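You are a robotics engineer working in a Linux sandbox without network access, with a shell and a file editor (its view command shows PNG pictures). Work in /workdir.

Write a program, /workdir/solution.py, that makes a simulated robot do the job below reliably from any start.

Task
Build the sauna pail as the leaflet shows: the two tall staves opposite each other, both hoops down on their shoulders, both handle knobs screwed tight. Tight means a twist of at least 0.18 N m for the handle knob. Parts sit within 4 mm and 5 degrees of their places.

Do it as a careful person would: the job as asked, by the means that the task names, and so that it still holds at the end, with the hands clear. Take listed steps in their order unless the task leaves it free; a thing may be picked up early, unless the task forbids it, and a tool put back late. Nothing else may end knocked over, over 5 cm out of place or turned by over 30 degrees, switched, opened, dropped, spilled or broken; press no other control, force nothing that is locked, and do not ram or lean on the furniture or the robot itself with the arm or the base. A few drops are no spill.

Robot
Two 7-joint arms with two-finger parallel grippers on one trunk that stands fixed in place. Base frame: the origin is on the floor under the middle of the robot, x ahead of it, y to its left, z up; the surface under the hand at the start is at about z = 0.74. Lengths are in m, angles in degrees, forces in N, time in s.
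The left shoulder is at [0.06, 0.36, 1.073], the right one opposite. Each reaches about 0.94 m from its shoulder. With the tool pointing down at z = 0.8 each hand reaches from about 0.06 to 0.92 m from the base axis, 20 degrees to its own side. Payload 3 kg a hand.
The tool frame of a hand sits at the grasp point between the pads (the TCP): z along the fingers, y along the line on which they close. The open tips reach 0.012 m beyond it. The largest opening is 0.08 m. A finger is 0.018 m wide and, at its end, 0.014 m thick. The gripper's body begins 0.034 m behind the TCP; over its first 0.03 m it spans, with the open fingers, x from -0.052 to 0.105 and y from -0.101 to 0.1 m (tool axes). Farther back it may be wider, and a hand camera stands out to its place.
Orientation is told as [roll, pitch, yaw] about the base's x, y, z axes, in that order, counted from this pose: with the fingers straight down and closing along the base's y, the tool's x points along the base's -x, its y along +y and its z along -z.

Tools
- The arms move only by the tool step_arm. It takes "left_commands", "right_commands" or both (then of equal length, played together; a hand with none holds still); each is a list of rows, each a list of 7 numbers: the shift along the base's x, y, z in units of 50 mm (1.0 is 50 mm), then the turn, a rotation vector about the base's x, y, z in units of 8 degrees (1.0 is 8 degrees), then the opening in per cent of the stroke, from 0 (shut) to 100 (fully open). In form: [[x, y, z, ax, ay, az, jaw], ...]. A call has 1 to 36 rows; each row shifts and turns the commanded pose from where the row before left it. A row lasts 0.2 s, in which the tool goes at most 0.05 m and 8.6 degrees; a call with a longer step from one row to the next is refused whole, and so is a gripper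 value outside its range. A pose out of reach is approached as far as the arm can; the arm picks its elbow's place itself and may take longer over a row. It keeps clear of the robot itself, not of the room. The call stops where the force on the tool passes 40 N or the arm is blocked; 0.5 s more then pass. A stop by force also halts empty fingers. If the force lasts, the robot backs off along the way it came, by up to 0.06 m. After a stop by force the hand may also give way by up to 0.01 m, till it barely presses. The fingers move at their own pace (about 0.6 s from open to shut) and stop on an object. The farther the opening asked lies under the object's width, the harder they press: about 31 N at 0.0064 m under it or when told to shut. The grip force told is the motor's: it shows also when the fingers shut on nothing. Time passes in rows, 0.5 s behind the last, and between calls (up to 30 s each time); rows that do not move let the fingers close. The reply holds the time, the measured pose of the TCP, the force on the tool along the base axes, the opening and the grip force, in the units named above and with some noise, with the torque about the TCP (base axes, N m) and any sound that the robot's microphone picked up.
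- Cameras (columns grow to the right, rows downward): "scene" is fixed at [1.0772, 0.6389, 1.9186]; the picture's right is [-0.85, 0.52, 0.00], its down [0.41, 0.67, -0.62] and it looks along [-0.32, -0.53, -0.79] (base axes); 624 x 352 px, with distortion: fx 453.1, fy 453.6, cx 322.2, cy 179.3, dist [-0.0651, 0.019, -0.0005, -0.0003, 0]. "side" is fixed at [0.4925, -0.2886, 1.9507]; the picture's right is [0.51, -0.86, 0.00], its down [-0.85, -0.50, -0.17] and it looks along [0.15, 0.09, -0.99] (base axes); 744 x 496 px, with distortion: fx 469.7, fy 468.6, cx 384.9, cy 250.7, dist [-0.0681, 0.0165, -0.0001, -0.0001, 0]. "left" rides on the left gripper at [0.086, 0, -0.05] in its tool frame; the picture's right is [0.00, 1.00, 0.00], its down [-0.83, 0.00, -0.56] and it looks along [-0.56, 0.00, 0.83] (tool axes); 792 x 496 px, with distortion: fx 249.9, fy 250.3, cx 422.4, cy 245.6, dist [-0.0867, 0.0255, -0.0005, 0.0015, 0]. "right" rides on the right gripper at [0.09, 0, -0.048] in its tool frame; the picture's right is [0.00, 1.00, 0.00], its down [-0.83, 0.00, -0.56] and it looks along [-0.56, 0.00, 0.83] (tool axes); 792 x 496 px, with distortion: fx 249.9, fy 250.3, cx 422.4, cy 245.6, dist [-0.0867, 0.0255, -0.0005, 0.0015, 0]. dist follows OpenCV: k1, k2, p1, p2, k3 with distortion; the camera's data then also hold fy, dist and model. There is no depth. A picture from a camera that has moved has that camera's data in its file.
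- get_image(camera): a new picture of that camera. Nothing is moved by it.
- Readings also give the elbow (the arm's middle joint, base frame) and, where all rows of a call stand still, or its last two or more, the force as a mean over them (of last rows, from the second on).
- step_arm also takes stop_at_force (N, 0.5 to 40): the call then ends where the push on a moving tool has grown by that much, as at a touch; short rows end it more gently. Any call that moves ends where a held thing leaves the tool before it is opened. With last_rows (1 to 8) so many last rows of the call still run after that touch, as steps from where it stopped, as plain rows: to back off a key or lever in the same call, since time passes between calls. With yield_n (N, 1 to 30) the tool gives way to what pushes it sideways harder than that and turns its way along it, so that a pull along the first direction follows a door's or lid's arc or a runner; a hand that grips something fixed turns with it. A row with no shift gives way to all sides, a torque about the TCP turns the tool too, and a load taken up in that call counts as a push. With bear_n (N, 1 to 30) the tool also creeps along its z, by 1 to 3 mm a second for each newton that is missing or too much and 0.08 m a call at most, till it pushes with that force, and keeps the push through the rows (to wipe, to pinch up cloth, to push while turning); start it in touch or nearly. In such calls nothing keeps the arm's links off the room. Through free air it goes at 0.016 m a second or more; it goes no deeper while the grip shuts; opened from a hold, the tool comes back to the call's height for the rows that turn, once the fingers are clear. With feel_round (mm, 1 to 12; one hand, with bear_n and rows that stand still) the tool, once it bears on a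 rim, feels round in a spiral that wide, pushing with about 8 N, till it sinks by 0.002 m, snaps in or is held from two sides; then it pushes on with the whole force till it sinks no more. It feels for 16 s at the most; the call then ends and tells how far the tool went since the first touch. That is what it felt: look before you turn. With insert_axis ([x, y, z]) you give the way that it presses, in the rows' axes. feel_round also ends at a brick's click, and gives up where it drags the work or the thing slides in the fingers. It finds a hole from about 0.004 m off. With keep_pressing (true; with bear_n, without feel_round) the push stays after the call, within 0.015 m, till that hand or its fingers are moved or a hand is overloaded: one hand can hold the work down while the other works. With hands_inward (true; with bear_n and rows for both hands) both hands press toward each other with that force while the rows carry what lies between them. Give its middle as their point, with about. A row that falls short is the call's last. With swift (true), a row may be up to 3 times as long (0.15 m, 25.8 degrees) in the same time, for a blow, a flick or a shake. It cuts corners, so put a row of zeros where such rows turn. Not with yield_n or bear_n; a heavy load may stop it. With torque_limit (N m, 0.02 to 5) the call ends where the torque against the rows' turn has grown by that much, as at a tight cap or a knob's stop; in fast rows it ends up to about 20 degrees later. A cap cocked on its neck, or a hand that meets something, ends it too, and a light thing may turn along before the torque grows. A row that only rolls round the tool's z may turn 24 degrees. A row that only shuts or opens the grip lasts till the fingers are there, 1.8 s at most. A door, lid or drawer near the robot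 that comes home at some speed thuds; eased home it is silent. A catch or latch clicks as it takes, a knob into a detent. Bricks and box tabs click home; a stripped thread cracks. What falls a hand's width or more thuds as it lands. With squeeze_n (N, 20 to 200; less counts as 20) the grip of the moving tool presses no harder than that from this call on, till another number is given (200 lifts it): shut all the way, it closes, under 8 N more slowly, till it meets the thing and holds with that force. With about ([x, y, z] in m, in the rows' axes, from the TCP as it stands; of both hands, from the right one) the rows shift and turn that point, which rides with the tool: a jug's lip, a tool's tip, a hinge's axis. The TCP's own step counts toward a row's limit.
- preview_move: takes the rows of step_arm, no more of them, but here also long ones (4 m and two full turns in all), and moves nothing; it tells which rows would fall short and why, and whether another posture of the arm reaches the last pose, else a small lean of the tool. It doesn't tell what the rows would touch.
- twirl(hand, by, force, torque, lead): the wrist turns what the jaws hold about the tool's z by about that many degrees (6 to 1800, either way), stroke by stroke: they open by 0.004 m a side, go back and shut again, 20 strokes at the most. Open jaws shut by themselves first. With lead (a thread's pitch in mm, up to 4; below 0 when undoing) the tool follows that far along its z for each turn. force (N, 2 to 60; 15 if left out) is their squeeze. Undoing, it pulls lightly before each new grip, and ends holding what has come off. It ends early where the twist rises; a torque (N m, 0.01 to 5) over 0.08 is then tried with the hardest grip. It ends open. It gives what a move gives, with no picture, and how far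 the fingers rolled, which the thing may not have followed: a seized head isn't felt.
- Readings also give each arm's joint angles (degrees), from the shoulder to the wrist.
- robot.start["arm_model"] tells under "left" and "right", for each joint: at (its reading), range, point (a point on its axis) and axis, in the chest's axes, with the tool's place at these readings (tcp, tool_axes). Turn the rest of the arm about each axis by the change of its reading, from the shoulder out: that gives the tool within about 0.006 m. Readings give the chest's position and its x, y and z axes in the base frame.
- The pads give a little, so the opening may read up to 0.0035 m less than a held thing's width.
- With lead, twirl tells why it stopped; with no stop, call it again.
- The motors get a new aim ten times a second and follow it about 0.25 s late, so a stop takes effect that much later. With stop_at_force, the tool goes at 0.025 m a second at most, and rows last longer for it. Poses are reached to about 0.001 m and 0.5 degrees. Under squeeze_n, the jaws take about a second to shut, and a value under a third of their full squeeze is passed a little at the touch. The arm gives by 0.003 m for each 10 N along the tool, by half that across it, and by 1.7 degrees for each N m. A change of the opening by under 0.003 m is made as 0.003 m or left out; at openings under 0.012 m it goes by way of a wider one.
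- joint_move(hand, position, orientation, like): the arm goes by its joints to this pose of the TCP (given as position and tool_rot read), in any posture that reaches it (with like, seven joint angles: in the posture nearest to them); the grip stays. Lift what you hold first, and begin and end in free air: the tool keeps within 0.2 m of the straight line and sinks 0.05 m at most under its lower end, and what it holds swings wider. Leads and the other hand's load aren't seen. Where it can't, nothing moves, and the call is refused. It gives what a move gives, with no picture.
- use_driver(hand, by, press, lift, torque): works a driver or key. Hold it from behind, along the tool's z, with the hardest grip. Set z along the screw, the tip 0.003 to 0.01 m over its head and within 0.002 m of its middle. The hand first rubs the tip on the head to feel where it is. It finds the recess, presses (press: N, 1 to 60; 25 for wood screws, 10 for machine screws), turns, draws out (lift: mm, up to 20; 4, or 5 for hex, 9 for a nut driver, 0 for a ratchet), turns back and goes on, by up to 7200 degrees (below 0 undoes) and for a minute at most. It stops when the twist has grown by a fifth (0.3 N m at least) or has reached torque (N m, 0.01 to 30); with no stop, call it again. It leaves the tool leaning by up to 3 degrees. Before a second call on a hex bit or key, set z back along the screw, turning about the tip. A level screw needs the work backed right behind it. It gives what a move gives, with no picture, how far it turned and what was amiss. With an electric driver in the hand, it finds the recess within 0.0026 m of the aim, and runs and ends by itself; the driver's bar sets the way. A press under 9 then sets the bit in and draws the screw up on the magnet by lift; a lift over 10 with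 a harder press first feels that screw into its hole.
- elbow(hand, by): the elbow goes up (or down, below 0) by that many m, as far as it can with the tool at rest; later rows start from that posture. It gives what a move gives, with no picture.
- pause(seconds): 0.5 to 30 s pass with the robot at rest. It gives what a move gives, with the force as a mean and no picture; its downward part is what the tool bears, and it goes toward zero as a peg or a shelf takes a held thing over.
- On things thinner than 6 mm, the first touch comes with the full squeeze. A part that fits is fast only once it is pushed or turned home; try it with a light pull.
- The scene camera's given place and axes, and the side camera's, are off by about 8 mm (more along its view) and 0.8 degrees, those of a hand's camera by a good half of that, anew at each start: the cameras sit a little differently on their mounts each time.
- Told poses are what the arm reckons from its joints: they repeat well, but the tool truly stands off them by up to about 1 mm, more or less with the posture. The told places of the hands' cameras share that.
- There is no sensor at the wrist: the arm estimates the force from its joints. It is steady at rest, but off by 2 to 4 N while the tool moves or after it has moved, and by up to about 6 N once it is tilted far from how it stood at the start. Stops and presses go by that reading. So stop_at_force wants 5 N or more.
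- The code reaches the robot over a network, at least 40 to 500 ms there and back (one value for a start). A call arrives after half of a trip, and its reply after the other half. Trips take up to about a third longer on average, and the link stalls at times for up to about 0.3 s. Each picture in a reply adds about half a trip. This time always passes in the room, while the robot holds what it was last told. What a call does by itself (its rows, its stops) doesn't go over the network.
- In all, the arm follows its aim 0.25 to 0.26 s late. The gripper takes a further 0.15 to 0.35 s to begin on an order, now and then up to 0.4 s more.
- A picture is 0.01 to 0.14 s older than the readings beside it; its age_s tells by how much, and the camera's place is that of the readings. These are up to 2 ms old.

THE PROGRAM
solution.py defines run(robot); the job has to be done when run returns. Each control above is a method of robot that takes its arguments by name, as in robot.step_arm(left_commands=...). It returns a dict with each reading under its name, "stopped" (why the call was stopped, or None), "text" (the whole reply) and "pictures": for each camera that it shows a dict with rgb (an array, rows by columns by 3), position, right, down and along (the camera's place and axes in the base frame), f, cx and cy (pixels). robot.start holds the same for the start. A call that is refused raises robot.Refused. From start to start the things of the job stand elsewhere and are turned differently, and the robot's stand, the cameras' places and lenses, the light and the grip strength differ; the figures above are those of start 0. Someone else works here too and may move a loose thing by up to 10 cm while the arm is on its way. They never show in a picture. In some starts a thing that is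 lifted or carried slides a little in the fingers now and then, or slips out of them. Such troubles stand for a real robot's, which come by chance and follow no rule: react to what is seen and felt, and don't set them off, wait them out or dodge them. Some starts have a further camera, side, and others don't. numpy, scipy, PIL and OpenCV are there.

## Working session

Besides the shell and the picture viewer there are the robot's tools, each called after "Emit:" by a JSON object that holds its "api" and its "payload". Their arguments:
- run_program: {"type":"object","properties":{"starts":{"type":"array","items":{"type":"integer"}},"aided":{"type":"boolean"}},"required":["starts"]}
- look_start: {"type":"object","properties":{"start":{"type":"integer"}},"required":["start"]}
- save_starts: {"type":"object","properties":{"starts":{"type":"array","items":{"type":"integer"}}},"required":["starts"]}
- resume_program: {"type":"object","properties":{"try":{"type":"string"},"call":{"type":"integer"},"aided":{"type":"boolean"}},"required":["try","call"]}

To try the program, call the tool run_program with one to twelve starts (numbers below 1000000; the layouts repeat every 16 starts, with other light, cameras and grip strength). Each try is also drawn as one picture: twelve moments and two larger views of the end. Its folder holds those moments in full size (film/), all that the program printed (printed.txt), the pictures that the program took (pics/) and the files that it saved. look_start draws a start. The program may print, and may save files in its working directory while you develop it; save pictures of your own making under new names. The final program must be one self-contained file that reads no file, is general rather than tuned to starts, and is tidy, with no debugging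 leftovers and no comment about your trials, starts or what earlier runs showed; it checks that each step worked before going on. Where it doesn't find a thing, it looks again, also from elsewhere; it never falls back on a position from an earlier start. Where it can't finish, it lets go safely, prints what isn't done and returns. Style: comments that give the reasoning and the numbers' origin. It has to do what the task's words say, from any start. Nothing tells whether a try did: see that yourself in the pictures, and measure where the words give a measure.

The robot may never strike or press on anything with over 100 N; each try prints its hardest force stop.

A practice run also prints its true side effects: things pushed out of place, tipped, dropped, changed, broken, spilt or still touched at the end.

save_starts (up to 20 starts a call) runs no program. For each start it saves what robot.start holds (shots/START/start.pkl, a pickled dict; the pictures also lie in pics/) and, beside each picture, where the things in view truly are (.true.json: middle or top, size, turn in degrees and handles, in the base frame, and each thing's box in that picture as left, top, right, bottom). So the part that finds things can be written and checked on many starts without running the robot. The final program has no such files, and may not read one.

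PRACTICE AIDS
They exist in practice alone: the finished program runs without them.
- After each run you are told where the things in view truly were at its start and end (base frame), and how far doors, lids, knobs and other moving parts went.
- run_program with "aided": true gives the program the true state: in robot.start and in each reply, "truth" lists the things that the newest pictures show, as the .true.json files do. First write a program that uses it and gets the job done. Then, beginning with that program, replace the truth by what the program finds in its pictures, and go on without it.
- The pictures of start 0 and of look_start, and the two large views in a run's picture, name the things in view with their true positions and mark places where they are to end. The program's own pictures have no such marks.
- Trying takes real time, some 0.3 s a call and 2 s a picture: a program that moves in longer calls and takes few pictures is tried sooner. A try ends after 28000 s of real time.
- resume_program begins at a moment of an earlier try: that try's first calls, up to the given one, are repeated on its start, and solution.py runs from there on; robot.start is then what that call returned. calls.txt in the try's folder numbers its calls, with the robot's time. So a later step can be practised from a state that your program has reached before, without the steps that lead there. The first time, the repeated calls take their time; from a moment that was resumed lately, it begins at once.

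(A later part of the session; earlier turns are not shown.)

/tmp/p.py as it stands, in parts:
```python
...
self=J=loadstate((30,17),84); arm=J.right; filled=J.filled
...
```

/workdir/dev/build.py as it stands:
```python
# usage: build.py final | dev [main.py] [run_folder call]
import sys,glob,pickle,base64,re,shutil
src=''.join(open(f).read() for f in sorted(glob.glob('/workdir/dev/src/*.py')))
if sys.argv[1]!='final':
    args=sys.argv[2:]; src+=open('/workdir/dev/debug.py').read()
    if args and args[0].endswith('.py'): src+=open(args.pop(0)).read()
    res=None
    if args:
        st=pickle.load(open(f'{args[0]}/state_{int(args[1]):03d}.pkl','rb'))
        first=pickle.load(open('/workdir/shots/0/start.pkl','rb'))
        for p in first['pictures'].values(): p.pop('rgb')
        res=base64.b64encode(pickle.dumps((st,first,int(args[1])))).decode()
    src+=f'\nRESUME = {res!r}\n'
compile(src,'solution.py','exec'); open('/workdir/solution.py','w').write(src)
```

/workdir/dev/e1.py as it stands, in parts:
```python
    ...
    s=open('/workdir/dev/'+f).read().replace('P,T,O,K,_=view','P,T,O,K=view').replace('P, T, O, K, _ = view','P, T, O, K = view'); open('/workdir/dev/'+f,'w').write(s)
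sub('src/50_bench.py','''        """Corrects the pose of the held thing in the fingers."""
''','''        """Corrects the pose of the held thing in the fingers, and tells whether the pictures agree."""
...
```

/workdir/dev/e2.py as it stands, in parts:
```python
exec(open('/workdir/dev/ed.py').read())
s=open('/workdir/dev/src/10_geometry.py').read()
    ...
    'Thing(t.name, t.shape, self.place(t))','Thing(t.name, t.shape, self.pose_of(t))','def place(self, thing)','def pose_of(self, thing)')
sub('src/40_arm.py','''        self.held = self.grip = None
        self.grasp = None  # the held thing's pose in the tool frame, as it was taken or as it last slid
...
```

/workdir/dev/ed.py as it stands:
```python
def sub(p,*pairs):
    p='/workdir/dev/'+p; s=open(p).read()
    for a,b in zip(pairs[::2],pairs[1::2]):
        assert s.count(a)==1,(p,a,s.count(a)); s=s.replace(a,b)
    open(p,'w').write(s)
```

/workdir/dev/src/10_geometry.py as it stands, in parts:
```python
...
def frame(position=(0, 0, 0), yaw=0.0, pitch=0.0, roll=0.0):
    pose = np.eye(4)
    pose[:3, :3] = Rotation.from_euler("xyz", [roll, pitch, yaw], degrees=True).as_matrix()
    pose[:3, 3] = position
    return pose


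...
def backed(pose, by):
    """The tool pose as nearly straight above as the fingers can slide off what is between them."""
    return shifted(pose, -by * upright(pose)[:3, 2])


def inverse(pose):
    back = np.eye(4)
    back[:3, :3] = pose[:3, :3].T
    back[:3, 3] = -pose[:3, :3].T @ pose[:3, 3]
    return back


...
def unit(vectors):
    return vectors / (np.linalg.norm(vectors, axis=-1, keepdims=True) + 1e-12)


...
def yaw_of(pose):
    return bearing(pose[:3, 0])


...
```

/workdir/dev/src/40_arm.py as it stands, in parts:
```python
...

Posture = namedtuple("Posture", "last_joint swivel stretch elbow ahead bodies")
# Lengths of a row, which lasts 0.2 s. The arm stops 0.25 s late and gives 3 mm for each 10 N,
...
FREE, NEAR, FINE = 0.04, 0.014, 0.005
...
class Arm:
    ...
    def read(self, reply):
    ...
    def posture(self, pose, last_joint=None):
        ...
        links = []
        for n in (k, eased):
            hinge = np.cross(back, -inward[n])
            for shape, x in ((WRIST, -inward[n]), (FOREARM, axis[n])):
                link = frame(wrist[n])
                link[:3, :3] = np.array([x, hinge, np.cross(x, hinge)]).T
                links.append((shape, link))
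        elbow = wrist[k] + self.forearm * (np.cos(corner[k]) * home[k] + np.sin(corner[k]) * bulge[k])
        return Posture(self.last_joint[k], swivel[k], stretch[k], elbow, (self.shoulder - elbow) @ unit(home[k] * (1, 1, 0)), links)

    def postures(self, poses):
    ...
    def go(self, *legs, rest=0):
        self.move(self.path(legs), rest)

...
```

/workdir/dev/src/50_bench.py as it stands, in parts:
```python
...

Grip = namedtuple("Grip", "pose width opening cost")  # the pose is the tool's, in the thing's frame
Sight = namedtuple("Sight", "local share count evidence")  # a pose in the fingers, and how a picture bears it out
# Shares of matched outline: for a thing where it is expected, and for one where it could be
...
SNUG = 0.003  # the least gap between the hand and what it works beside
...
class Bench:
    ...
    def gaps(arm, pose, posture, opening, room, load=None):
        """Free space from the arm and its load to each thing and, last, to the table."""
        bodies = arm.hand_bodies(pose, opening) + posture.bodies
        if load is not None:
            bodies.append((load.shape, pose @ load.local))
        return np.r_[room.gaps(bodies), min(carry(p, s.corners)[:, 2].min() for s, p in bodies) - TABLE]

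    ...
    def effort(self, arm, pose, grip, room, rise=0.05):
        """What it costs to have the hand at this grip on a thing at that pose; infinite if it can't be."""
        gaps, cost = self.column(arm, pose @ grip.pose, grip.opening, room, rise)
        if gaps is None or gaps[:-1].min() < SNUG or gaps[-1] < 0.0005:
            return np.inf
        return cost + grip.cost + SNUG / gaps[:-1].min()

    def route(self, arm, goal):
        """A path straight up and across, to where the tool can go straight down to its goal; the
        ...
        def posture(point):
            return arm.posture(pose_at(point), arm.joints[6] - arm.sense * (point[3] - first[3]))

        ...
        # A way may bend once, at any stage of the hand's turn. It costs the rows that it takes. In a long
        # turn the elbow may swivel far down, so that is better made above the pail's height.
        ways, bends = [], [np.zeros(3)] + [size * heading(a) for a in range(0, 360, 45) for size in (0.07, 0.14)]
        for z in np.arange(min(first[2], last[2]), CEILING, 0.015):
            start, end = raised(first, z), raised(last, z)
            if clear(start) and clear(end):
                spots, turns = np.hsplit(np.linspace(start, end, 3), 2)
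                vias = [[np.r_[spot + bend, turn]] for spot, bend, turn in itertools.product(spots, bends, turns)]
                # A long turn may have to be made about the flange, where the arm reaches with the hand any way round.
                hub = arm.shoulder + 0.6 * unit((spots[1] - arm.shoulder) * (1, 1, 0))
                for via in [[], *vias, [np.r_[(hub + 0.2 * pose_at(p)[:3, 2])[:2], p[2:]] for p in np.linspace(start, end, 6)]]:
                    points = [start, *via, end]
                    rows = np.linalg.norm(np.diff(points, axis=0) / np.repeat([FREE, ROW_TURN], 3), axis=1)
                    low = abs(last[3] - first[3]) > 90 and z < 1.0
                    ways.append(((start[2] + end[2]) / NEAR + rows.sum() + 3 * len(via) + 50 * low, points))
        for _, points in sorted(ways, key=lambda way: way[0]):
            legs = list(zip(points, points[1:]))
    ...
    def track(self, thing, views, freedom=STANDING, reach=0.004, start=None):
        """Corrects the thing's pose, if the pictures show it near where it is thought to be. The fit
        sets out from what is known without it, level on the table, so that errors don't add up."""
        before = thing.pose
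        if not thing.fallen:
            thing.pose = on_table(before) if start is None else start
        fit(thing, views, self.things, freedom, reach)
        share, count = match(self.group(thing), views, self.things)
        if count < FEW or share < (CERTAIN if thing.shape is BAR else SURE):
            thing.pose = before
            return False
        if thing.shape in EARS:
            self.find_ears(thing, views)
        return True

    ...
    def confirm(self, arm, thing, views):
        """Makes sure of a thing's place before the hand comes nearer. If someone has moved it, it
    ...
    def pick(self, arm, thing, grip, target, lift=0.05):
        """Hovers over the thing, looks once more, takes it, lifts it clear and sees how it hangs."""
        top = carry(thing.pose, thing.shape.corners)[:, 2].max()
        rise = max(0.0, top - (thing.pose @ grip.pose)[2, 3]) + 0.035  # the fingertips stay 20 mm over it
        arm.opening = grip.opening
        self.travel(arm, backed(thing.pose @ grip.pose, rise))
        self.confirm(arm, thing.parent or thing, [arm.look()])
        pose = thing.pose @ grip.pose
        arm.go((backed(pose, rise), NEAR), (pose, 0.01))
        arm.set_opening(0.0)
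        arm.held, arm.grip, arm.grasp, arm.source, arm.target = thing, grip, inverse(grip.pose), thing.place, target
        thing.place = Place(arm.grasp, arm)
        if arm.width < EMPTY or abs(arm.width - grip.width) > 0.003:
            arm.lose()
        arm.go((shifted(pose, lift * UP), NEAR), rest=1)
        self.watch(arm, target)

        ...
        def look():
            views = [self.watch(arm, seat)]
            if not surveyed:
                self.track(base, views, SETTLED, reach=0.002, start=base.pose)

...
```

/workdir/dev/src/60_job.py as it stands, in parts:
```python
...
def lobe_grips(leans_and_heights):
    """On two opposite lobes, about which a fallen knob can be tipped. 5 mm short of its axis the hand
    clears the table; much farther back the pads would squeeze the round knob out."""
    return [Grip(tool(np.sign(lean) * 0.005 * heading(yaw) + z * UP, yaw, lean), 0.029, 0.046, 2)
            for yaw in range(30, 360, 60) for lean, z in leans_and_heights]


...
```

```bash
cd /workdir && sed -n 330,659p dev/src/60_job.py
```

```text
            self.pail.pose = placed(self.pail.pose, start[:3, 3])
            if good:
                return (pose - start)[:3, 3] * (1, 1, 0)
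        raise Trouble("there is no place for the pail within reach")

    def prepare(self):
        """Once the pail stands, it can't be drawn nearer, nor can the hand get at small things close to it."""
        shift = self.choose_site()
        for part in [self.bar] + self.knobs:
            self.make_room(part, shift)
        if shift.any():
            away = (self.pail.position - self.right.shoulder) * (1, 1, 0)
            spot = self.pail.position - np.clip(np.linalg.norm(away) - 0.75, 0, 0.06) * unit(away) + (BOTTOM_HEIGHT + FINGERTIP) * UP
            presses = [Grip(inverse(self.pail.pose) @ tool(spot, bearing(away) + turn), 0, 0.06, abs(turn) / 180) for turn in range(-180, 180, 30)]
            if not (self.draw(self.pail, shifted(self.pail.pose, shift), self.ways_now(self.pail, presses)) and self.choose_handle()):
                raise Trouble("the pail's bottom is out of reach")

    def draw(self, thing, goal, ways):
        """Slides a flat thing along under two fingertips, if one of the ways will do all along."""
        room, steps = self.room([thing]), sliding(thing.pose, goal)
        way = next((way for way in ways if all(self.effort(way.arm, step, way.grip, room) < np.inf for step in steps[::-1])), None)
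        if way is None:
            return False
        arm, shift = self.use(way.arm), (goal - thing.pose)[:3, 3] * (1, 1, 0)
        arm.opening = way.grip.opening
        self.travel(arm, shifted(thing.pose @ way.grip.pose, 0.025 * UP))
        self.confirm(arm, thing, [arm.look()])
        # The arm gives 3 mm for 10 N, which is more than the bottom weighs; 2 mm are for errors.
        # It has to creep up to the touch, or its own mass strikes with 40 N.
        pose = shifted(thing.pose @ way.grip.pose, -0.005 * UP)
        arm.feel(arm.path([(shifted(pose, 0.009 * UP), FINE), (pose, 0.0012), (shifted(pose, shift), FINE)]))
        thing.pose = shifted(thing.pose, (arm.position - pose[:3, 3]) * (1, 1, 0))  # as far as it got
        arm.go((shifted(arm.pose, 0.1 * UP), NEAR), rest=1)
        if not self.track(thing, [arm.look()], reach=0.008):
            arm.lost, arm.grip, arm.source, arm.target = thing, way.grip, thing.place, thing.place
            raise Trouble(f"the {thing.name} has not come along")
        return True

    def draw_out(self, stave, ways, room):
        """Draws a stave that is hemmed in to the nearest place where one of the ways will do among the
        room's things. Its ends may overhang the table's edge."""
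        now, presses = self.room([stave]), self.ways_now(stave, press_grips(stave.shape))
        flat = min(lying_poses(stave), key=lambda pose: apart(pose, stave.pose)[1])
        for far, angle in itertools.product(np.arange(0.02, 0.25, 0.02), range(0, 360, 15)):
            pose, goal = (shifted(start, far * heading(angle)) for start in (flat, stave.pose))
            if (self.over_table(carry(pose, np.outer((0.03, 0.1), UP))) and room.gaps([(stave.shape, pose)]).min() > SNUG
                    and now.gaps((stave.shape, step) for step in sliding(stave.pose, goal)).min() > -SNUG
                    and self.cheapest(ways, pose, room) and self.draw(stave, goal, presses)):
                break

    def make_room(self, part, shift=np.zeros(3)):
        """Gives the way to take the part and seat it when its turn has come and the pail is shifted
        by so much, or None."""
        self.pail.pose = shifted(self.pail.pose, shift)
        ways, then = list(self.ways(part)), self.room_for(part)
        self.pail.pose = shifted(self.pail.pose, -shift)
        if part in self.staves:
            return self.lay_ready(part, ways, then, RESTS[part.shape])
        if part.fallen:
            standing_up = [Way(0, self.right, grip, None) for grip in levelled(part, STANDING_UP)]
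            self.lay_ready(part, standing_up, self.room([part]), [rest @ inverse(roll_of(part)) for rest in ON_LOBES])
        return self.lay_ready(part, ways, then, UPRIGHT, alone=shift.any())

    def lay_ready(self, part, ways, room, rests, alone=False):
        """Gives the best of the ways to take the part among the room's things, or None. If there is
        none as it lies, or it touches one of them and is to be `alone`, it is laid down elsewhere first."""
        def way_from(pose):
            in_the_way = alone and room.gaps([(part.shape, pose)]).min() < SNUG
            return None if in_the_way else self.cheapest(ways, pose, room)

        if ways and way_from(part.pose) is None:
            now, spares = self.room([part]), self.ways_now(part, levelled(part, SPARE_GRIPS[part.shape]))
            turns = range(-180, 180, 30) if part.fallen else [0] if part.shape in (KNOB, LINER) else range(-90, 90, 15)
            for pose in itertools.islice(self.free_places(part, turns, rests), 5000 if spares else 0):
                # With a margin, as it won't lie exactly there.
                if all(way_from(shifted(pose, 0.008 * heading(angle))) for angle in (0, 120, 240)):
                    spare = self.cheapest(spares, pose, now)
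                    if spare:
                        self.pick(self.use(spare.arm), part, spare.grip, Place(pose))
                        self.put_down(spare.arm, Place(pose))
                        break
        return way_from(part.pose)

    # -------------------------------------------------------------- the leaflet's steps

    def next_stave(self):
        for stave in self.staves:
            if stave.fallen:
                self.rescue(stave)
        if not self.filled:
            self.prepare()
        # The places change a little with each look; a plan that has held so far still holds then.
        self.plan = self.plan_staves() or [move for move in self.plan if move[0].parent is self.rack]
        if not self.plan:
            raise Trouble("the staves are out of reach")
        stave, grip, slot = self.plan[0]
        arm, seat = self.use(self.right), Place(SLOTS[slot], self.pail)
        self.pick(arm, stave, grip, seat, STAVE_LIFT)
        # The staves are wedges: 6 mm further out there are 3 mm more between the neighbours.
        self.lower(arm, seat, [(0.006, 0, 0.06 if stave.shape is TALL else STAVE_LIFT), (0.006, 0, TENON + 0.006)])

    def fetch(self, part):
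        way = self.make_room(part)
        if way is None:
            raise Trouble(f"the {part.name} is out of reach")
        self.pick(self.use(way.arm), part, way.grip, way.seat)
        return way.arm, way.seat

    def seated(self, part):
        return any(part.rests_on(seat) for seat in self.seats(part))

    def insert(self, part):
        arm, seat = self.fetch(part)
        stops = [(0, 0, level - LEVELS[part.shape][-1]) for level in LEVELS[part.shape][:-1]]
        if part is self.bar:
            height = stops.pop(0)[2]
            one, two = self.survey(arm, seat, [(0, side, height) for side in (0.048, -0.048)], (0, 6))
            seat = Place(frame((*(one + two)[:2] / 2, seat.local[2, 3]), yaw_of(seat.local) + bearing(one - two)), self.pail)
        self.lower(arm, seat, stops, surveyed=part is self.bar)
        if part in self.staves:  # it is wider than the fingers open for the next grip
            arm.go((backed(arm.pose, stops[0][2]), NEAR))

    def set_part(self, part):
        """A hoop, the liner or the bar."""
        if not self.seated(part):
            self.insert(part)
        # The hand's camera has not seen a hoop go down the last part of the way.
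        if part in (self.wide, self.narrow):
            self.sits(part, part.place, self.side_views(self.use(self.right)))
            if not self.seated(part):
                raise Trouble(f"the {part.name} is not down on its shoulder")
        self.done.append(part)

    def side_views(self, arm):
        """The pail from the robot's side, along the handle and across it."""
        yaws = sorted((yaw_of(self.pail.pose) + turn for turn in range(0, 360, 90)), key=lambda yaw: abs(wrap(yaw - 40)))
        return self.views_of(arm, self.pail.position, [(yaw, -25) for yaw in yaws[:2]], 0.2, back=0.19)

    def survey(self, arm, seat, offsets, slots):
        """Gives the studs' tips in the pail's frame. The tall staves have some play, and the held
        thing hides their studs: so it is moved to either side, and each stave's lean is measured."""
        views = []
        for offset in offsets:
            self.travel(arm, self.holding(arm, seat, offset))
            views.append(self.watch(arm, seat))
        self.confirm(arm, self.pail, views)
        for slot in slots:
            self.track(self.filled[slot], views, LEANING, start=self.pail.pose @ SLOTS[slot])
        return [carry(self.filled[slot].local, STUD_HEIGHT * UP) for slot in slots]

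    def start_knob(self, knob, slot):
        """Sets the knob on its stud, and keeps the fingers shut on it."""
        arm, seat = self.fetch(knob)
        turn = tool_angles(arm.grip.pose)[0]  # taken off, so that the camera is over the pail's middle
        seat = Place(seat.local @ frame(yaw=-turn), self.pail)
        tip, = self.survey(arm, seat, [carry(frame(yaw=turn), (-0.015, side, 0.02)) for side in (0.035, -0.035)], [slot])
        seat = Place(placed(seat.local, tip), self.pail)
        self.travel(arm, self.holding(arm, seat, (0, 0, 0.008)))
        # The stud enters the thread by 3 mm, which shows against a first touch beside the hole.
        heights = []
        for x, y in [0.006 * heading(turn + 90)[:2], *KNOB_AIMS]:
            self.watch(arm, seat)
            arm.go((self.holding(arm, seat, (x, y, 0.004)), FINE), rest=1)
            arm.touch(*(self.holding(arm, seat, (x, y, z)) for z in (0.003, -0.006)))
            arm.step(arm.still(4), bear_n=6)
            heights.append((knob.position - seat.position)[2])
            say('knob touch', delta(seat.pose, knob.pose))
            if heights[-1] < heights[0] - 0.0015:
                knob.place, arm.held = Place(inverse(self.pail.pose) @ knob.pose, self.pail), None
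                return
            arm.go((shifted(arm.pose, 0.008 * UP), FINE), rest=1)
        raise Trouble(f"the {knob.name} won't go on its stud")

    def grip_knob(self, knob):
        """Comes down round a knob on its stud, with the last joint near the middle of its range."""
        arm = self.right
        yaw = tool_angles(arm.pose)[0] + arm.sense * (arm.joints[6] - arm.last_joint.mean()) + 45
        pose = tool(knob.position + 0.0155 * UP, yaw_of(knob.pose) + 60 * round((yaw - yaw_of(knob.pose)) / 60))
        arm.opening = 0.044
        self.travel(arm, shifted(pose, 0.015 * UP))
        arm.go((pose, FINE))

    def find_knob(self, knob, seat):
        """Lets go of a knob and sees how far down its stud it is."""
        arm = self.right
        arm.set_opening(0.044)
        arm.go((shifted(arm.pose, 0.015 * UP), FINE), rest=1)
        views, found = [arm.look()], []
        knob.place = Place(seat.pose)  # has no say while the pail, which may have turned along, is fitted
        self.track(self.pail, views, reach=0.008)
        for rise, yaw in itertools.product((0, 0.003, 0.006), (0, 20, 40)):
            knob.place = Place(seat.local @ frame(rise * UP, yaw), self.pail)
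            fit(knob, views, self.things, SCREWED, 0.003)
            found.append((match([knob], views, self.things)[0] - 10 * rise, knob.local))
        share, knob.local = max(found, key=lambda result: result[0])
        say('knob seen', round(share, 2), delta(seat.pose, knob.pose))
        if share < 0.5:
            arm.held = knob
            arm.lose()

    def set_knob(self, knob):
        arm, slot = self.right, 6 * self.knobs.index(knob)
        if knob.parent is self.pail:
            self.grip_knob(knob)
        else:
            self.start_knob(knob, slot)
        seat = Place(self.filled[slot].local @ frame((NECK_HEIGHT + BAR_HEIGHT) * UP), self.pail)
        # Six turns of an M6 thread, in calls of about a minute; never on till the fingertips are on the bar.
        for _ in range(6):
            reply = arm.read(self.robot.twirl(hand=arm.name, by=1800, force=15, torque=0.12, lead=1.0))
            if reply["stopped"] or (arm.position - seat.position)[2] < FINGERTIP:
                break
        self.find_knob(knob, seat)
        if knob.excess(seat) > 0.003:
            raise Trouble(f"the {knob.name} is not down on the bar")
        twist = self.tighten(knob)
        self.find_knob(knob, seat)
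        if twist < ASKED + 1.5 * TWIST_ERROR:
            raise Trouble(f"the {knob.name} is not tight")
        self.done.append(knob)

    def tighten(self, knob):
        """Strokes of 6 degrees, each with a new grip, till one of them takes the twist asked for
        with a safe margin. Gives the highest twist that the knob has taken."""
        arm, best = self.right, 0.0
        self.grip_knob(knob)
        for _ in range(12):
            arm.set_opening(0.0)
            # By its own weight the pail would turn along from 0.2 N m on; aiming 3 mm lower adds 10 N.
            arm.step([[0, 0, -0.003 / 0.05, 0, 0, 0, 0]] + [[0, 0, 0, 0, 0, -3 / 8, 0]] * 2 + arm.still(1))
            # The reading's error changes by 0.1 N m as the arm moves, but not as the fingers let go.
            loaded = arm.twist
            arm.set_opening(0.044)
            best = max(best, loaded - arm.twist)
            say('stroke', round(loaded - arm.twist, 2))
            arm.step([[0, 0, 0.003 / 0.05, 0, 0, 0, 100 * arm.opening / STROKE]])
            if best >= ASKED + 3.5 * TWIST_ERROR:
                break
        return best

    def inspect(self):
        """A last look at the whole pail. Gives the parts that it shows out of their places."""
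        views = self.side_views(self.use(self.right))
        return [part for part in self.parts[:4] if self.sits(part, part.place, views) and not self.seated(part)]

    # -------------------------------------------------------------- when something goes wrong

    def put_back(self, arm):
        if arm.source.parent is None:
            self.put_down(arm, arm.source)
        else:
            self.lower(arm, arm.source, [(0, 0, STAVE_LIFT), (0, 0, TENON + 0.006)])

    def rescue(self, stave):
        """A fallen stave is stood up again by a hand that lies nearly level, and that needs room in the
        rack. So a short one waits, clear of the pail, for as long as the work can go on without it."""
        def free(room, alone):
            ways = [Way(0, arm, grip, None) for arm in (self.right, self.left) for grip in STAVE_GRIPS[stave.shape] + SPARE_GRIPS[stave.shape]]
            if not self.lay_ready(stave, ways, room, RESTS[stave.shape], alone):
                self.draw_out(stave, ways, room)

        self.plan = []
        if stave.shape is SHORT and len(self.filled) < 11:
            free(Room(self.sites() + self.room(self.staves).things), alone=True)
        if stave.shape is TALL or not self.plan_staves():
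            free(self.room([stave]), alone=False)
            self.insert(stave)

    def locate(self, arm):
        """Finds what has slipped out: where it came from or where it was to go, or else on the table."""
        thing, below = arm.lost, arm.lost.place
        arm.set_opening(arm.grip.opening)
        for place in (arm.source, arm.target):
            if place.parent is not None and thing.shape is not KNOB and np.linalg.norm((place.position - below.position)[:2]) < 0.05:
                thing.place = place
                top = place.position + thing.shape.high[2] * UP
                views = self.side_views(arm) if thing in (self.wide, self.narrow) else self.views_of(arm, top, [(0, 0), (90, 0)], 0.08)
                if self.sits(thing, place, views):
                    break
        else:
            thing.place = below
            if not (self.seek_fallen if thing.shape in RESTS else self.seek)(arm, thing):
                raise Trouble(f"the {thing.name} is not to be found")
        arm.lost = None

    def attempt(self, step, *arguments):
        """Each try at a step begins with empty hands, and with every thing's place known."""
        for tries_left in reversed(range(TRIES)):
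            try:
                for arm in (self.left, self.right):
                    if arm.held is not None:
                        self.put_back(arm)
                    if arm.lost is not None:
                        self.locate(arm)
                return step(*arguments)
            except (Trouble, self.robot.Refused) as trouble:
                if not tries_left:
                    raise Trouble(str(trouble)) from trouble

    def finish(self):
        """Sets down what is still held, and takes both hands clear."""
        for arm in (self.left, self.right):
            with suppress(Trouble, self.robot.Refused):
                if arm.held is not None:
                    self.put_back(arm)
            for place in itertools.islice(self.free_places(arm.held), 0, 40, 8) if arm.held else []:
                with suppress(Trouble, self.robot.Refused):
                    if arm.held is not None:
                        self.put_down(arm, Place(place))
            with suppress(Trouble, self.robot.Refused):
                arm.held = None
                arm.set_opening(max(arm.opening, 0.04))
                self.park(arm)

    # -------------------------------------------------------------- the order of work

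    def build(self):
        if not self.right.calibrated:
            self.attempt(self.find_parts)
        while len(self.filled) < 12:
            self.attempt(self.next_stave)
        for part in self.parts:
            if part not in self.done:
                self.attempt(self.set_knob if part in self.knobs else self.set_part, part)
        for part in self.attempt(self.inspect):
            self.done.remove(part)

    def undone(self):
        missing = 12 - len(self.filled)
        return [f"{missing} of the staves"] * (missing > 0) + [f"the {part.name}" for part in self.parts if part not in self.done]
```

```bash
cd /workdir && python dev/build.py dev && cat dev/mock.py | head -120; (OMP_NUM_THREADS=1 timeout 1500 python dev/mock.py q 0 1 2 3 4 5 6 7 > /tmp/mockA.txt 2>&1 &) ; (OMP_NUM_THREADS=1 timeout 1500 python dev/mock.py q 8 9 10 11 12 13 14 15 > /tmp/mockB.txt 2>&1 &)
```

```text
# offline dry run of the motion logic: ideal robot, no pictures.  mock.py [q] [v] layout[:seed] ...
import sys
exec(open('/workdir/dev/lib.py').read())
VERB='v' in sys.argv
def say(*a): pass
class Mock(Fake):
    class Refused(Exception): pass
    def __init__(s,k): super().__init__(k); s.t=0; s.n=0; s.pics=0; s.maxsw=0; s.grip=0
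    def reply(s,stopped=None):
        r={'stopped':stopped,'text':'','clock':s.t}
        for a in (s.job.left,s.job.right):
            y,p,ro=tool_angles(a.pose); po=a.posture(a.pose,a.joints[6]); q=list(a.joints)
            if po: q[6]=po.last_joint
            r.update({a.name+'_position':a.position.copy(),a.name+'_tool_rot':[ro,p,y],a.name+'_gripper_width':a.width,a.name+'_contact_force':[0,0,0],a.name+'_moment':[0,0,0.3*(a.opening==0)],a.name+'_joint angles':q,a.name+'_elbow':po.elbow if po else a.elbow})
        return r
    def step_arm(s,left_commands=None,right_commands=None,**k):
        a=s.job.left if left_commands else s.job.right; rows=left_commands or right_commands; s.t+=0.8+0.2*len(rows); s.n+=1
        P=a.pose.copy(); bad=0
        for r in rows:
            assert np.linalg.norm(r[:3])<=1 and np.linalg.norm(r[3:6])*8<=8.6,r
            P[:3,3]+=np.array(r[:3])*.05; P[:3,:3]=Rotation.from_rotvec(np.array(r[3:6])*8,degrees=True).as_matrix()@P[:3,:3]
            po=a.posture(P,a.joints[6])
            if po is None: bad+=1
            else: s.maxsw=max(s.maxsw,po.swivel); a.joints=[0]*6+[po.last_joint]
        if bad: print('   !! unreachable rows',bad,np.round(P[:3,3],3),np.round(tool_angles(P)))
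        a.pose=P; a.width=rows[-1][6]*0.0008 or s.grip
        if a.held is not None and a.held.shape is KNOB and 'stop_at_force' in k and a.position[2]>0.9:
            d=min(np.linalg.norm((a.held.position-s.job.filled[j].position)[:2]) for j in (0,6))
            a.pose=shifted(a.pose,(s.job.pail.position[2]+BOTTOM_HEIGHT+STUD_HEIGHT-0.003*(d<0.003)-a.held.position[2])*UP)
        return s.reply()
    def elbow(s,**k): return s.reply()
    def pause(s,**k): return s.reply()
    def twirl(s,**k): s.job.right.pose=shifted(s.job.right.pose,-0.006*UP); s.t+=180; return s.reply('twist')
def look(a): a.robot.pics+=1
Arm.look=look; Bench.track=lambda *a,**k:True
def follow(self,arm,view): arm.in_sight=True
Bench.follow=follow
def sits(self,t,seat,views):
    if len(views)<2: print('   !! side views',len(views))
    return True
Bench.sits=sits
def fk(self,knob,seat):
    a=self.right; a.set_opening(0.044); a.go((shifted(a.pose,0.015*UP),FINE)); knob.local=seat.local
Job.find_knob=fk
def cal(self,arm,thing,angles,views=()):
    n=len(self.views_of(arm,thing.position,angles,0.13))
    if n<3: print('   !! calibration views',n)
    arm.calibrated=True; return True
Job.calibrate=cal
_pick=Bench.pick
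def pick(self,arm,thing,grip,target,*a):
    self.robot.grip=grip.width
    if target.parent is None: self.notes.append(f'move {thing.name}({arm.name[0]},{np.linalg.norm(target.position-thing.position)*100:.0f}cm,{wrap(yaw_of(target.pose)-yaw_of(thing.pose)):.0f},lean{tool_angles(grip.pose)[1]:.0f}{"" if self.filled else ",early"})')
    elif arm is self.left: self.notes.append('L:'+thing.name)
    return _pick(self,arm,thing,grip,target,*a)
Bench.pick=pick
_draw=Job.draw
def draw(self,t,goal,ways):
    shift=(goal-t.pose)[:2,3]; r=_draw(self,t,goal,ways)
    if r:
        self.notes.append(f'draw {t.name} {np.round(shift*100)}')
        if t.fallen: t.pose=min(lying_poses(t),key=lambda p:apart(p,t.pose)[1])
    return r
Job.draw=draw
_init=Trouble.__init__
def tinit(s,*a): _init(s,*a); VERB and print('   trouble',*a)
Trouble.__init__=tinit
def first_state(k):
    for run in (30,31,32,29,10,9,8):
        fs=sorted(glob.glob(f'/workdir/runs/{run:03d}_start*/state_*.pkl'))
        for f in fs:
            n=int(f.split('start')[1].split('/')[0])
            if n%16==k: return dict(pickle.load(open(f,'rb')),run=(run,n),n=int(f[-7:-4]))
def mockjob(k,seed=0):
    M=Mock(0); J=Job(M); M.job=J; st=first_state(k)
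    if st is None: return None,None
    allt=[J.pail,J.rack,J.wide,J.narrow,J.liner,J.bar]+J.knobs+J.staves
    for t,(n,s,l,p) in zip(allt,st['T']):
        t.shape=SHAPES[s]; t.local=l if t in J.staves else on_table(l)
        if t in J.staves: t.name=n
    J.things=allt; S=loadstate(st['run'],st['n']); J.top=bare_table([loadlook(st['run'],n,S)[1] for n in looks(st['run'])[:4]],S.things); J.notes=[]
    if seed:
        rng=np.random.default_rng(seed*16+k); t=([J.pail]*2+J.parts)[seed%8]
        while True:
            pose=frame(t.position+rng.uniform(0.04,0.1)*heading(rng.uniform(0,360)),yaw_of(t.pose)+rng.uniform(-20,20)); c=carry(pose,t.shape.corners)[:,:2]
            if J.room([t]).gaps([(t.shape,pose)]).min()>0.01 and (c>TABLE_TOP[0]-0.02).all(): break
        J.notes.append(f'[{t.name} {np.round((pose-t.pose)[:2,3]*100)}]'); t.pose=pose
    for a in (J.left,J.right): a.go((shifted(a.pose,(1.12-a.position[2])*UP),FREE))
    J.park(J.left); J.right.calibrated=True
    return J,M
if sys.argv[0].endswith('mock.py'):
  quick='q' in sys.argv
  for arg in [a for a in sys.argv[1:] if a not in 'qv']:
    J,M=mockjob(*map(int,arg.split(':'))); t=time.time()
    if J is None: continue
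    try:
        if quick:
            J.attempt(J.next_stave)
            for s,g,j in J.plan_staves(): s.place=Place(SLOTS[j],J.pail)
            J.travel(J.right,tool((0.6,-0.2,1.1)))
        J.build(); J.finish(); r='ok'
    except Trouble as e: r='TROUBLE '+str(e)
    print(arg,r,f'phi={yaw_of(J.pail.pose):.0f} t={M.t:.0f} cpu={time.time()-t:.0f} sw={M.maxsw:.0f}',' '.join(J.notes),flush=True)
```

```bash
cd /workdir && cat dev/debug.py; cat dev/t28.py; cat dev/m_knobdrop.py
```

```text
# ===================== DEV ONLY =====================
import pickle, time, base64, traceback
_run = run
class Tap:
    def __init__(s, robot): s.r = robot; s.n = 0; s.clock = 0; s.start = robot.start; s.Refused = robot.Refused; s.log = open('log.txt', 'w')
    def __getattr__(s, name):
        def call(**kw):
            rep = getattr(s.r, name)(**kw); s.n += 1; s.clock = rep.get('clock', s.clock); s.last = rep
            h = kw.get('hand') or ('left' if 'left_commands' in kw else 'right')
            if name != 'get_image' and h + '_position' in rep:
                s.log.write(f"#{s.n} t={s.clock:.1f} {name} {h} rows={len(kw.get(h + '_commands', []))} { {k: v for k, v in kw.items() if 'commands' not in k and k != 'hand'} } p={rep[h + '_position']} r={rep[h + '_tool_rot']} F={rep[h + '_contact_force']} M={rep[h + '_moment']} w={rep[h + '_gripper_width']} g={rep[h + '_gripper_force']} q={np.round(rep[h + '_joint angles']).astype(int).tolist()} stop={rep['stopped']}\n")
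                extra = [l for l in rep['text'].splitlines() if l.strip() and not l.split(':')[0].strip().startswith(('left_', 'right_', 'clock', 'chest'))]
                if extra: s.log.write('    ' + ' | '.join(extra)[:600] + '\n')
            else: s.log.write(f"#{s.n} {name} {kw if name == 'get_image' else rep.get('text', '')[:300]}\n")
            s.log.flush()
            return rep
        return call
def say(*a): TAP.log.write('  > ' + ' '.join(map(str, a)) + '\n'); TAP.log.flush()
def show(t): return f"{t.name} {np.round(t.position*1e3,1)} yaw {yaw_of(t.pose):.1f} tilt {tilt_of(t.pose):.1f}"
def delta(a, b):
    d = inverse(a) @ b; return f"{np.round(d[:3,3]*1e3,1)} {np.round(Rotation.from_matrix(d[:3,:3]).as_rotvec(degrees=True),1)}"
SHAPES = {k: v for k, v in list(globals().items()) if isinstance(v, Shape)}
class Pick(pickle.Pickler):
    def persistent_id(s, o):
        if isinstance(o, Shape): return next((k for k, v in SHAPES.items() if v is o), None)
        if isinstance(o, Tap): return 'robot'
class Unpick(pickle.Unpickler):
    def persistent_load(s, k): return TAP if k == 'robot' else SHAPES[k]
def plain(job):
    ts = job.things
    def ref(v):
        if isinstance(v, Thing): return ('T', next(i for i, t in enumerate(allt) if t is v))
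        if isinstance(v, Place): return ('P', (v.local, ref(v.parent)))
        if isinstance(v, Arm): return ('A', v.name)
        if isinstance(v, Grip): return ('G', tuple(v))
        if isinstance(v, list) or type(v) is tuple: return ('L', [ref(x) for x in v])
        if isinstance(v, dict): return ('D', {k: ref(x) for k, x in v.items()})
        return ('V', v)
    allt = [job.pail, job.rack, job.wide, job.narrow, job.liner, job.bar] + job.knobs + job.staves
    T = [(t.name, next((k for k, v in SHAPES.items() if v is t.shape), None), t.local, ref(t.parent)) for t in allt]
    J = {k: ref(v) for k, v in vars(job).items() if k not in ('robot', 'left', 'right', 'views')}
    A = {a.name: {k: ref(v) for k, v in vars(a).items() if k != 'robot'} for a in (job.left, job.right)}
    return dict(T=T, J=J, A=A)
def restore(job, st):
    allt = [job.pail, job.rack, job.wide, job.narrow, job.liner, job.bar] + job.knobs + job.staves
    def de(r):
        k, v = r
        return allt[v] if k == 'T' else Place(v[0], de(v[1])) if k == 'P' else Grip(*v) if k == 'G' else getattr(job, v) if k == 'A' else [de(x) for x in v] if k == 'L' else {a: de(x) for a, x in v.items()} if k == 'D' else v
    for t, (n, s, l, p) in zip(allt, st['T']): t.name, t.shape, t.local, t.parent = n, SHAPES[s] if s else t.shape, l, de(p)
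    for k, v in st['J'].items():
        if not isinstance(getattr(type(job), k, None), property): setattr(job, k, de(v))
    for n, a in st['A'].items():
        for k, v in a.items(): setattr(getattr(job, n), k, de(v))
def checkpoint(tag):
    if TAP: pickle.dump(plain(JOB), open(f'state_{TAP.n:03d}.pkl', 'wb')); say('STATE', TAP.n, tag)
def overlay(view, group, things, scale=1.5):
    P, T, O, K = view.outline(group, things); im = cv2.resize(view.lens['rgb'], None, fx=scale, fy=scale, interpolation=cv2.INTER_CUBIC)
    if len(P):
        off, slope, c = view.edges(P, T, O, K, 0.002); u = (view.project(P) + .5) * scale - .5
        ok = (np.abs(off) < np.maximum(1.5, 0.0012 * np.linalg.norm(slope, axis=1))) & (c > 1.5 * FAINT)
        for p, g, k in zip(u, ok, K): cv2.circle(im, (int(round(p[0])), int(round(p[1]))), 1, ((0, 255, 0) if k != 2 else (0, 255, 255)) if g else ((255, 0, 0) if k != 2 else (255, 0, 255)), -1)
    return np.ascontiguousarray(im[::-1, ::-1])
def hook(cls, name, after=None, before=None):
    if not hasattr(cls, name): return
    old = getattr(cls, name)
    def new(self, *a, **k):
        c = before(self, *a, **k) if before else None
        r = old(self, *a, **k)
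        if after: after(self, c, r, *a, **k)
        return r
    setattr(cls, name, new)
def _looked(arm, c, view):
    view.n = TAP.n; lens = dict(view.lens); lens['rgb'] = cv2.imencode('.png', lens['rgb'])[1]
    pickle.dump(dict(lens=lens, arm=arm.name, state=plain(JOB), truth=TAP.last.get('truth')), open(f'look_{TAP.n:03d}.pkl', 'wb'))
def _tracked(job, c, ok, thing, views, *a, **k):
    m = match(job.group(thing), views, job.things)
    say('track', thing.name, 'ok' if ok else 'FAILED', f'{m[0]:.2f} n={m[1]:.0f}', 'moved', delta(c, thing.pose), '->', show(thing))
def _searched(job, c, ok, thing, poses, views, *a, **k):
    ts = job.things + [t for t in job.group(thing) if t not in job.things]; m = match(job.group(thing), views, ts)
    say('search', ok, f'{m[0]:.2f} n={m[1]:.0f}', show(thing), *(['mid', np.round(thing.middle * 1e3), 'xup', round(thing.pose[2, 0], 2)] if thing.fallen else []))
TAP = JOB = None
def install():
    hook(Arm, 'look', _looked)
    hook(Bench, 'track', _tracked, lambda j, t, *a, **k: t.pose)
    hook(Bench, 'choose', _searched)
    hook(Job, 'draw', lambda j, c, r, t, goal, ways: r and say('DREW', show(t)))
    hook(Bench, 'follow', lambda j, c, ok, arm, view: say('follow', arm.held.name, 'ok' if arm.in_sight else 'FAILED', '%.2f n=%.0f' % match([arm.held], [view], j.things), round(view.ledges(arm.held, j.things), 1) if arm.held.shape in (SHORT, TALL) else '', 'SLID' * (c is not arm.grasp), 'in hand', delta(arm.grip.pose @ np.eye(4), inverse(arm.held.local))), lambda j, arm, v: arm.grasp)
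    hook(Bench, 'pick', before=lambda j, arm, t, g, *a, **k: say('PICK', arm.name, show(t), np.round(tool_angles(t.pose @ g.pose)), np.round(g.pose[:3, 3], 3)))
    hook(Bench, 'travel', lambda j, c, r, arm, goal, *a, **k: say('arrived', delta(goal, arm.pose), 'posture', (lambda p: p and (round(p.last_joint), round(p.swivel), round(p.stretch, 3), np.round(p.elbow, 2)))(arm.posture(goal)), 'elbow', np.round(arm.elbow, 2)))
    hook(Job, 'calibrate', lambda j, c, r, arm, *a, **k: say('mount', arm.name, delta(np.eye(4), arm.mount), show(j.pail)))
    for n in MARKS: hook(Job, n, before=lambda j, *a, n=n, **k: checkpoint(n + ' ' + ' '.join(x.name if isinstance(x, Thing) else str(np.round(tool_angles(x.pose))) if isinstance(x, Grip) else str(x) if isinstance(x, int) else '' for x in a)))
    build = Job.build
    def logged(self):
        try: build(self)
        except Trouble as e:
            say('GAVE UP', e, ' < '.join(f'{f.name}:{f.lineno}' for f in traceback.extract_tb((e.__cause__ or e).__traceback__)[::-1] if f.name != 'new')); raise
    Job.build = logged
    old = Trouble.__init__
    def init(self, *a): old(self, *a); say('TROUBLE', *a); print(TAP.n, *a)
    Trouble.__init__ = init
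MARKS = ['rescue', 'insert', 'draw_out', 'next_stave', 'set_part', 'set_knob', 'inspect', 'locate', 'put_back', 'finish', 'tighten']
def run(robot):
    global TAP
    TAP = Tap(robot); install(); old = Job.__init__
    def init(self, robot):
        global JOB
        JOB = self
        if RESUME:
            now = robot.start; st, first, n = pickle.loads(base64.b64decode(RESUME)); robot.start = first; TAP.n = n
            old(self, robot); restore(self, st)
        else: old(self, robot)
    Job.__init__ = init
    try: (MAIN if 'MAIN' in globals() else _run)(TAP)
    except Exception as e:
        where = ' < '.join(f'{f.name}:{f.lineno}' for f in traceback.extract_tb(e.__traceback__)[::-1] if f.name not in ('new', 'run'))
        say('EXC', repr(e), where); print('EXC', repr(e)[:200], where[:200])
    checkpoint('end'); print('calls', TAP.n, 'clock', TAP.clock, 'cpu', round(time.process_time()))
# dry run: knobs fallen at random places
import sys
seeds=range(int(sys.argv[1]),int(sys.argv[2]))
exec(open('/workdir/dev/mock.py').read())
for seed in seeds:
    rng=np.random.default_rng(seed)
    M=Mock(0); J=Job(M); M.job=J; restore(J,pickle.load(open('/workdir/runs/044_start31/state_324.pkl','rb'))); J.notes=[]
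    t=J.right.lost; J.right.lost=None; t0=time.time()
    while True:
        t.pose=frame((rng.uniform(0.54,0.92),rng.uniform(-0.6,0.1),0),rng.uniform(0,360))@RESTS[KNOB][seed%3]
        if J.room([t]).gaps([(KNOB,t.pose)]).min()>0 and np.linalg.norm((t.position-J.pail.position)[:2])<0.25: break
    p=t.position.copy(); g=J.room([t]).gaps([(KNOB,t.pose)]).min()
    try: r='ok' if J.make_room(t) else 'NO WAY'
    except Trouble as e: r='TROUBLE '+str(e)
    print(seed,['up','side','head'][seed%3],np.round(p[:2],2),f'from pail {np.linalg.norm((p-J.pail.position)[:2]):.3f} gap {g:.3f}',r,f't={M.t:.0f} cpu={time.time()-t0:.0f}',' '.join(J.notes),flush=True)

def MAIN(robot):
    job = Job(robot); knob = job.knobs[0]; arm = job.right; rng = np.random.default_rng(SEED)
    job.top = bare_table(job.overview(), job.things); home = knob.pose
    try:
        for k in range(4):
            arm, seat = job.attempt(job.fetch, knob)
            spots = [p for p in itertools.islice(job.free_places(knob), 200) if p[0, 3] > 0.62 and p[1, 3] > -0.65 and p[0, 3] < 0.8]
            p = spots[rng.integers(min(40, len(spots)))]
            job.travel(arm, tool(p[:3, 3] + (0.1 + 0.05 * rng.random()) * UP, tool_angles(arm.pose)[0], -20))
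            arm.set_opening(0.05); robot.pause(seconds=2)
            with suppress(Trouble): arm.lose()
            say('DROPPED'); job.attempt(job.make_room, knob); print('after drop', k, show(knob), TAP.n)
        job.build()
    except Trouble as e: print('GAVE UP', e)
    job.finish(); print('undone', job.undone())
SEED = 1
```

```bash
cd /workdir/dev && cat > /tmp/e.py <<'EOF'
exec(open('/workdir/dev/ed.py').read())
sub('src/40_arm.py','"last_joint swivel stretch elbow ahead bodies")','"last_joint swivel stretch elbow ahead supple bodies")',
'''        return Posture(self.last_joint[k], swivel[k], stretch[k], elbow, (self.shoulder - elbow) @ unit(home[k] * (1, 1, 0)), links)
''','''        ahead = (self.shoulder - elbow) @ unit(home[k] * (1, 1, 0))
        # With joint 6 under 15 degrees or joint 5 over 60, a small turn of the hand can whirl the forearm round.
        supple = rise[k] < np.radians(75) and np.cross(back, -inward[k]) @ np.cross(home[k], bulge[k]) > 0.5
        return Posture(self.last_joint[k], swivel[k], stretch[k], elbow, ahead, supple, links)
''')
sub('src/50_bench.py','''Grip = namedtuple("Grip", "pose width opening cost")  # the pose is the tool's, in the thing's frame
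''','''# The pose is the tool's, in the thing's frame. A grip by which the thing is tipped over needs a supple wrist.
Grip = namedtuple("Grip", "pose width opening cost tips", defaults=[False])
''',
'''        if gaps is None or gaps[:-1].min() < SNUG or gaps[-1] < 0.0005:
            return np.inf
''','''        if gaps is None or gaps[:-1].min() < SNUG or gaps[-1] < 0.0005:
            return np.inf
        if grip.tips and not arm.posture(pose @ grip.pose).supple:
            return np.inf
''',
'''                # A long turn may have to be made about the flange''','''                vias += [[np.r_[spot, turn[0], 0, 0]] for spot, turn in itertools.product(spots, turns)]  # the hand upright
                # A long turn may have to be made about the flange''',
'''        self.confirm(arm, thing.parent or thing, [arm.look()])
        pose = thing.pose @ grip.pose
        arm.go((backed(pose, rise), NEAR), (pose, 0.01))
''','''        before = thing.pose
        self.confirm(arm, thing.parent or thing, [arm.look()])
        if thing.rolls:  # the pads stay level
            thing.pose = thing.pose @ frame(yaw=yaw_of(inverse(thing.pose) @ before))
        pose = thing.pose @ grip.pose
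        arm.go((backed(pose, rise), NEAR), (pose, 0.01))
''')
sub('src/60_job.py','yaw, lean), 0.029, 0.046, 2)','yaw, lean), 0.029, 0.046, 2, tips=True)')
EOF
python /tmp/e.py; sleep 420; cat /tmp/mockA.txt /tmp/mockB.txt
```

```text
0 ok phi=34 t=796 cpu=53 sw=22 move handle bar(r,21cm,0,lean0,early) draw pail [-3. -2.] L:wide hoop
1 ok phi=41 t=775 cpu=65 sw=18 move handle bar(r,15cm,0,lean0,early) L:wide hoop
2 ok phi=31 t=865 cpu=43 sw=25 move handle bar(r,10cm,0,lean0,early) move second knob(r,3cm,0,lean0,early) draw pail [-3.  0.] L:wide hoop move narrow hoop(r,0cm,-15,lean0) move first knob(r,3cm,0,lean20)
3 ok phi=29 t=818 cpu=61 sw=28 move handle bar(r,15cm,0,lean0,early) move first knob(r,3cm,0,lean0,early) draw pail [-3.  0.] L:wide hoop move handle bar(r,5cm,0,lean0)
4 ok phi=46 t=797 cpu=45 sw=24 move handle bar(r,36cm,15,lean20,early) draw pail [-6. -1.] L:wide hoop
5 ok phi=33 t=848 cpu=48 sw=22 move handle bar(r,18cm,-60,lean0,early) move first knob(r,3cm,0,lean0,early) draw pail [-6.  0.] move wide hoop(l,0cm,15,lean0) L:wide hoop
6 ok phi=53 t=780 cpu=53 sw=53 move handle bar(r,19cm,-15,lean0,early) draw pail [-3.  0.] move wide hoop(l,0cm,15,lean-30) L:wide hoop
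7 ok phi=44 t=793 cpu=58 sw=17 move handle bar(r,22cm,-15,lean0,early) draw pail [-6.  0.] move wide hoop(l,0cm,30,lean0) L:wide hoop
8 ok phi=33 t=796 cpu=47 sw=20 move handle bar(r,18cm,-75,lean0,early) draw pail [-6.  0.] L:wide hoop
9 ok phi=21 t=761 cpu=55 sw=18 move handle bar(r,28cm,-30,lean0,early) draw pail [-4.  0.] L:wide hoop move narrow hoop(r,5cm,0,lean0)
10 ok phi=46 t=811 cpu=69 sw=25 move handle bar(r,10cm,0,lean0,early) move first knob(r,4cm,0,lean0,early) draw pail [-5. -1.] move wide hoop(l,0cm,15,lean0) L:wide hoop
11 ok phi=34 t=743 cpu=44 sw=19 move handle bar(r,23cm,-30,lean0,early) L:wide hoop
12 ok phi=33 t=808 cpu=32 sw=27 move handle bar(r,16cm,0,lean0,early) draw pail [-6. -1.] L:wide hoop
13 ok phi=49 t=813 cpu=62 sw=26 move handle bar(r,12cm,0,lean0,early) move first knob(r,3cm,0,lean0,early) draw pail [-5.  0.] move wide hoop(l,0cm,-30,lean-30) L:wide hoop move narrow hoop(r,2cm,0,lean0)
14 ok phi=22 t=794 cpu=36 sw=16 move handle bar(r,10cm,0,lean0,early) move wide hoop(l,3cm,15,lean0) L:wide hoop move narrow hoop(r,0cm,-15,lean0)
15 ok phi=30 t=793 cpu=36 sw=29 move handle bar(r,21cm,15,lean0,early) move wide hoop(l,2cm,-15,lean0) L:wide hoop
```

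```bash
cd /workdir && cp -r dev/src dev/src_v7 && python dev/build.py dev && OMP_NUM_THREADS=1 timeout 200 python dev/mock.py q 11 && (OMP_NUM_THREADS=1 timeout 2400 python dev/t28.py 0 24 > /tmp/t28.txt 2>&1 &); tail -1 solution.py
```

```text
11 ok phi=34 t=743 cpu=43 sw=19 move handle bar(r,23cm,-30,lean0,early) L:wide hoop
RESUME = None
```

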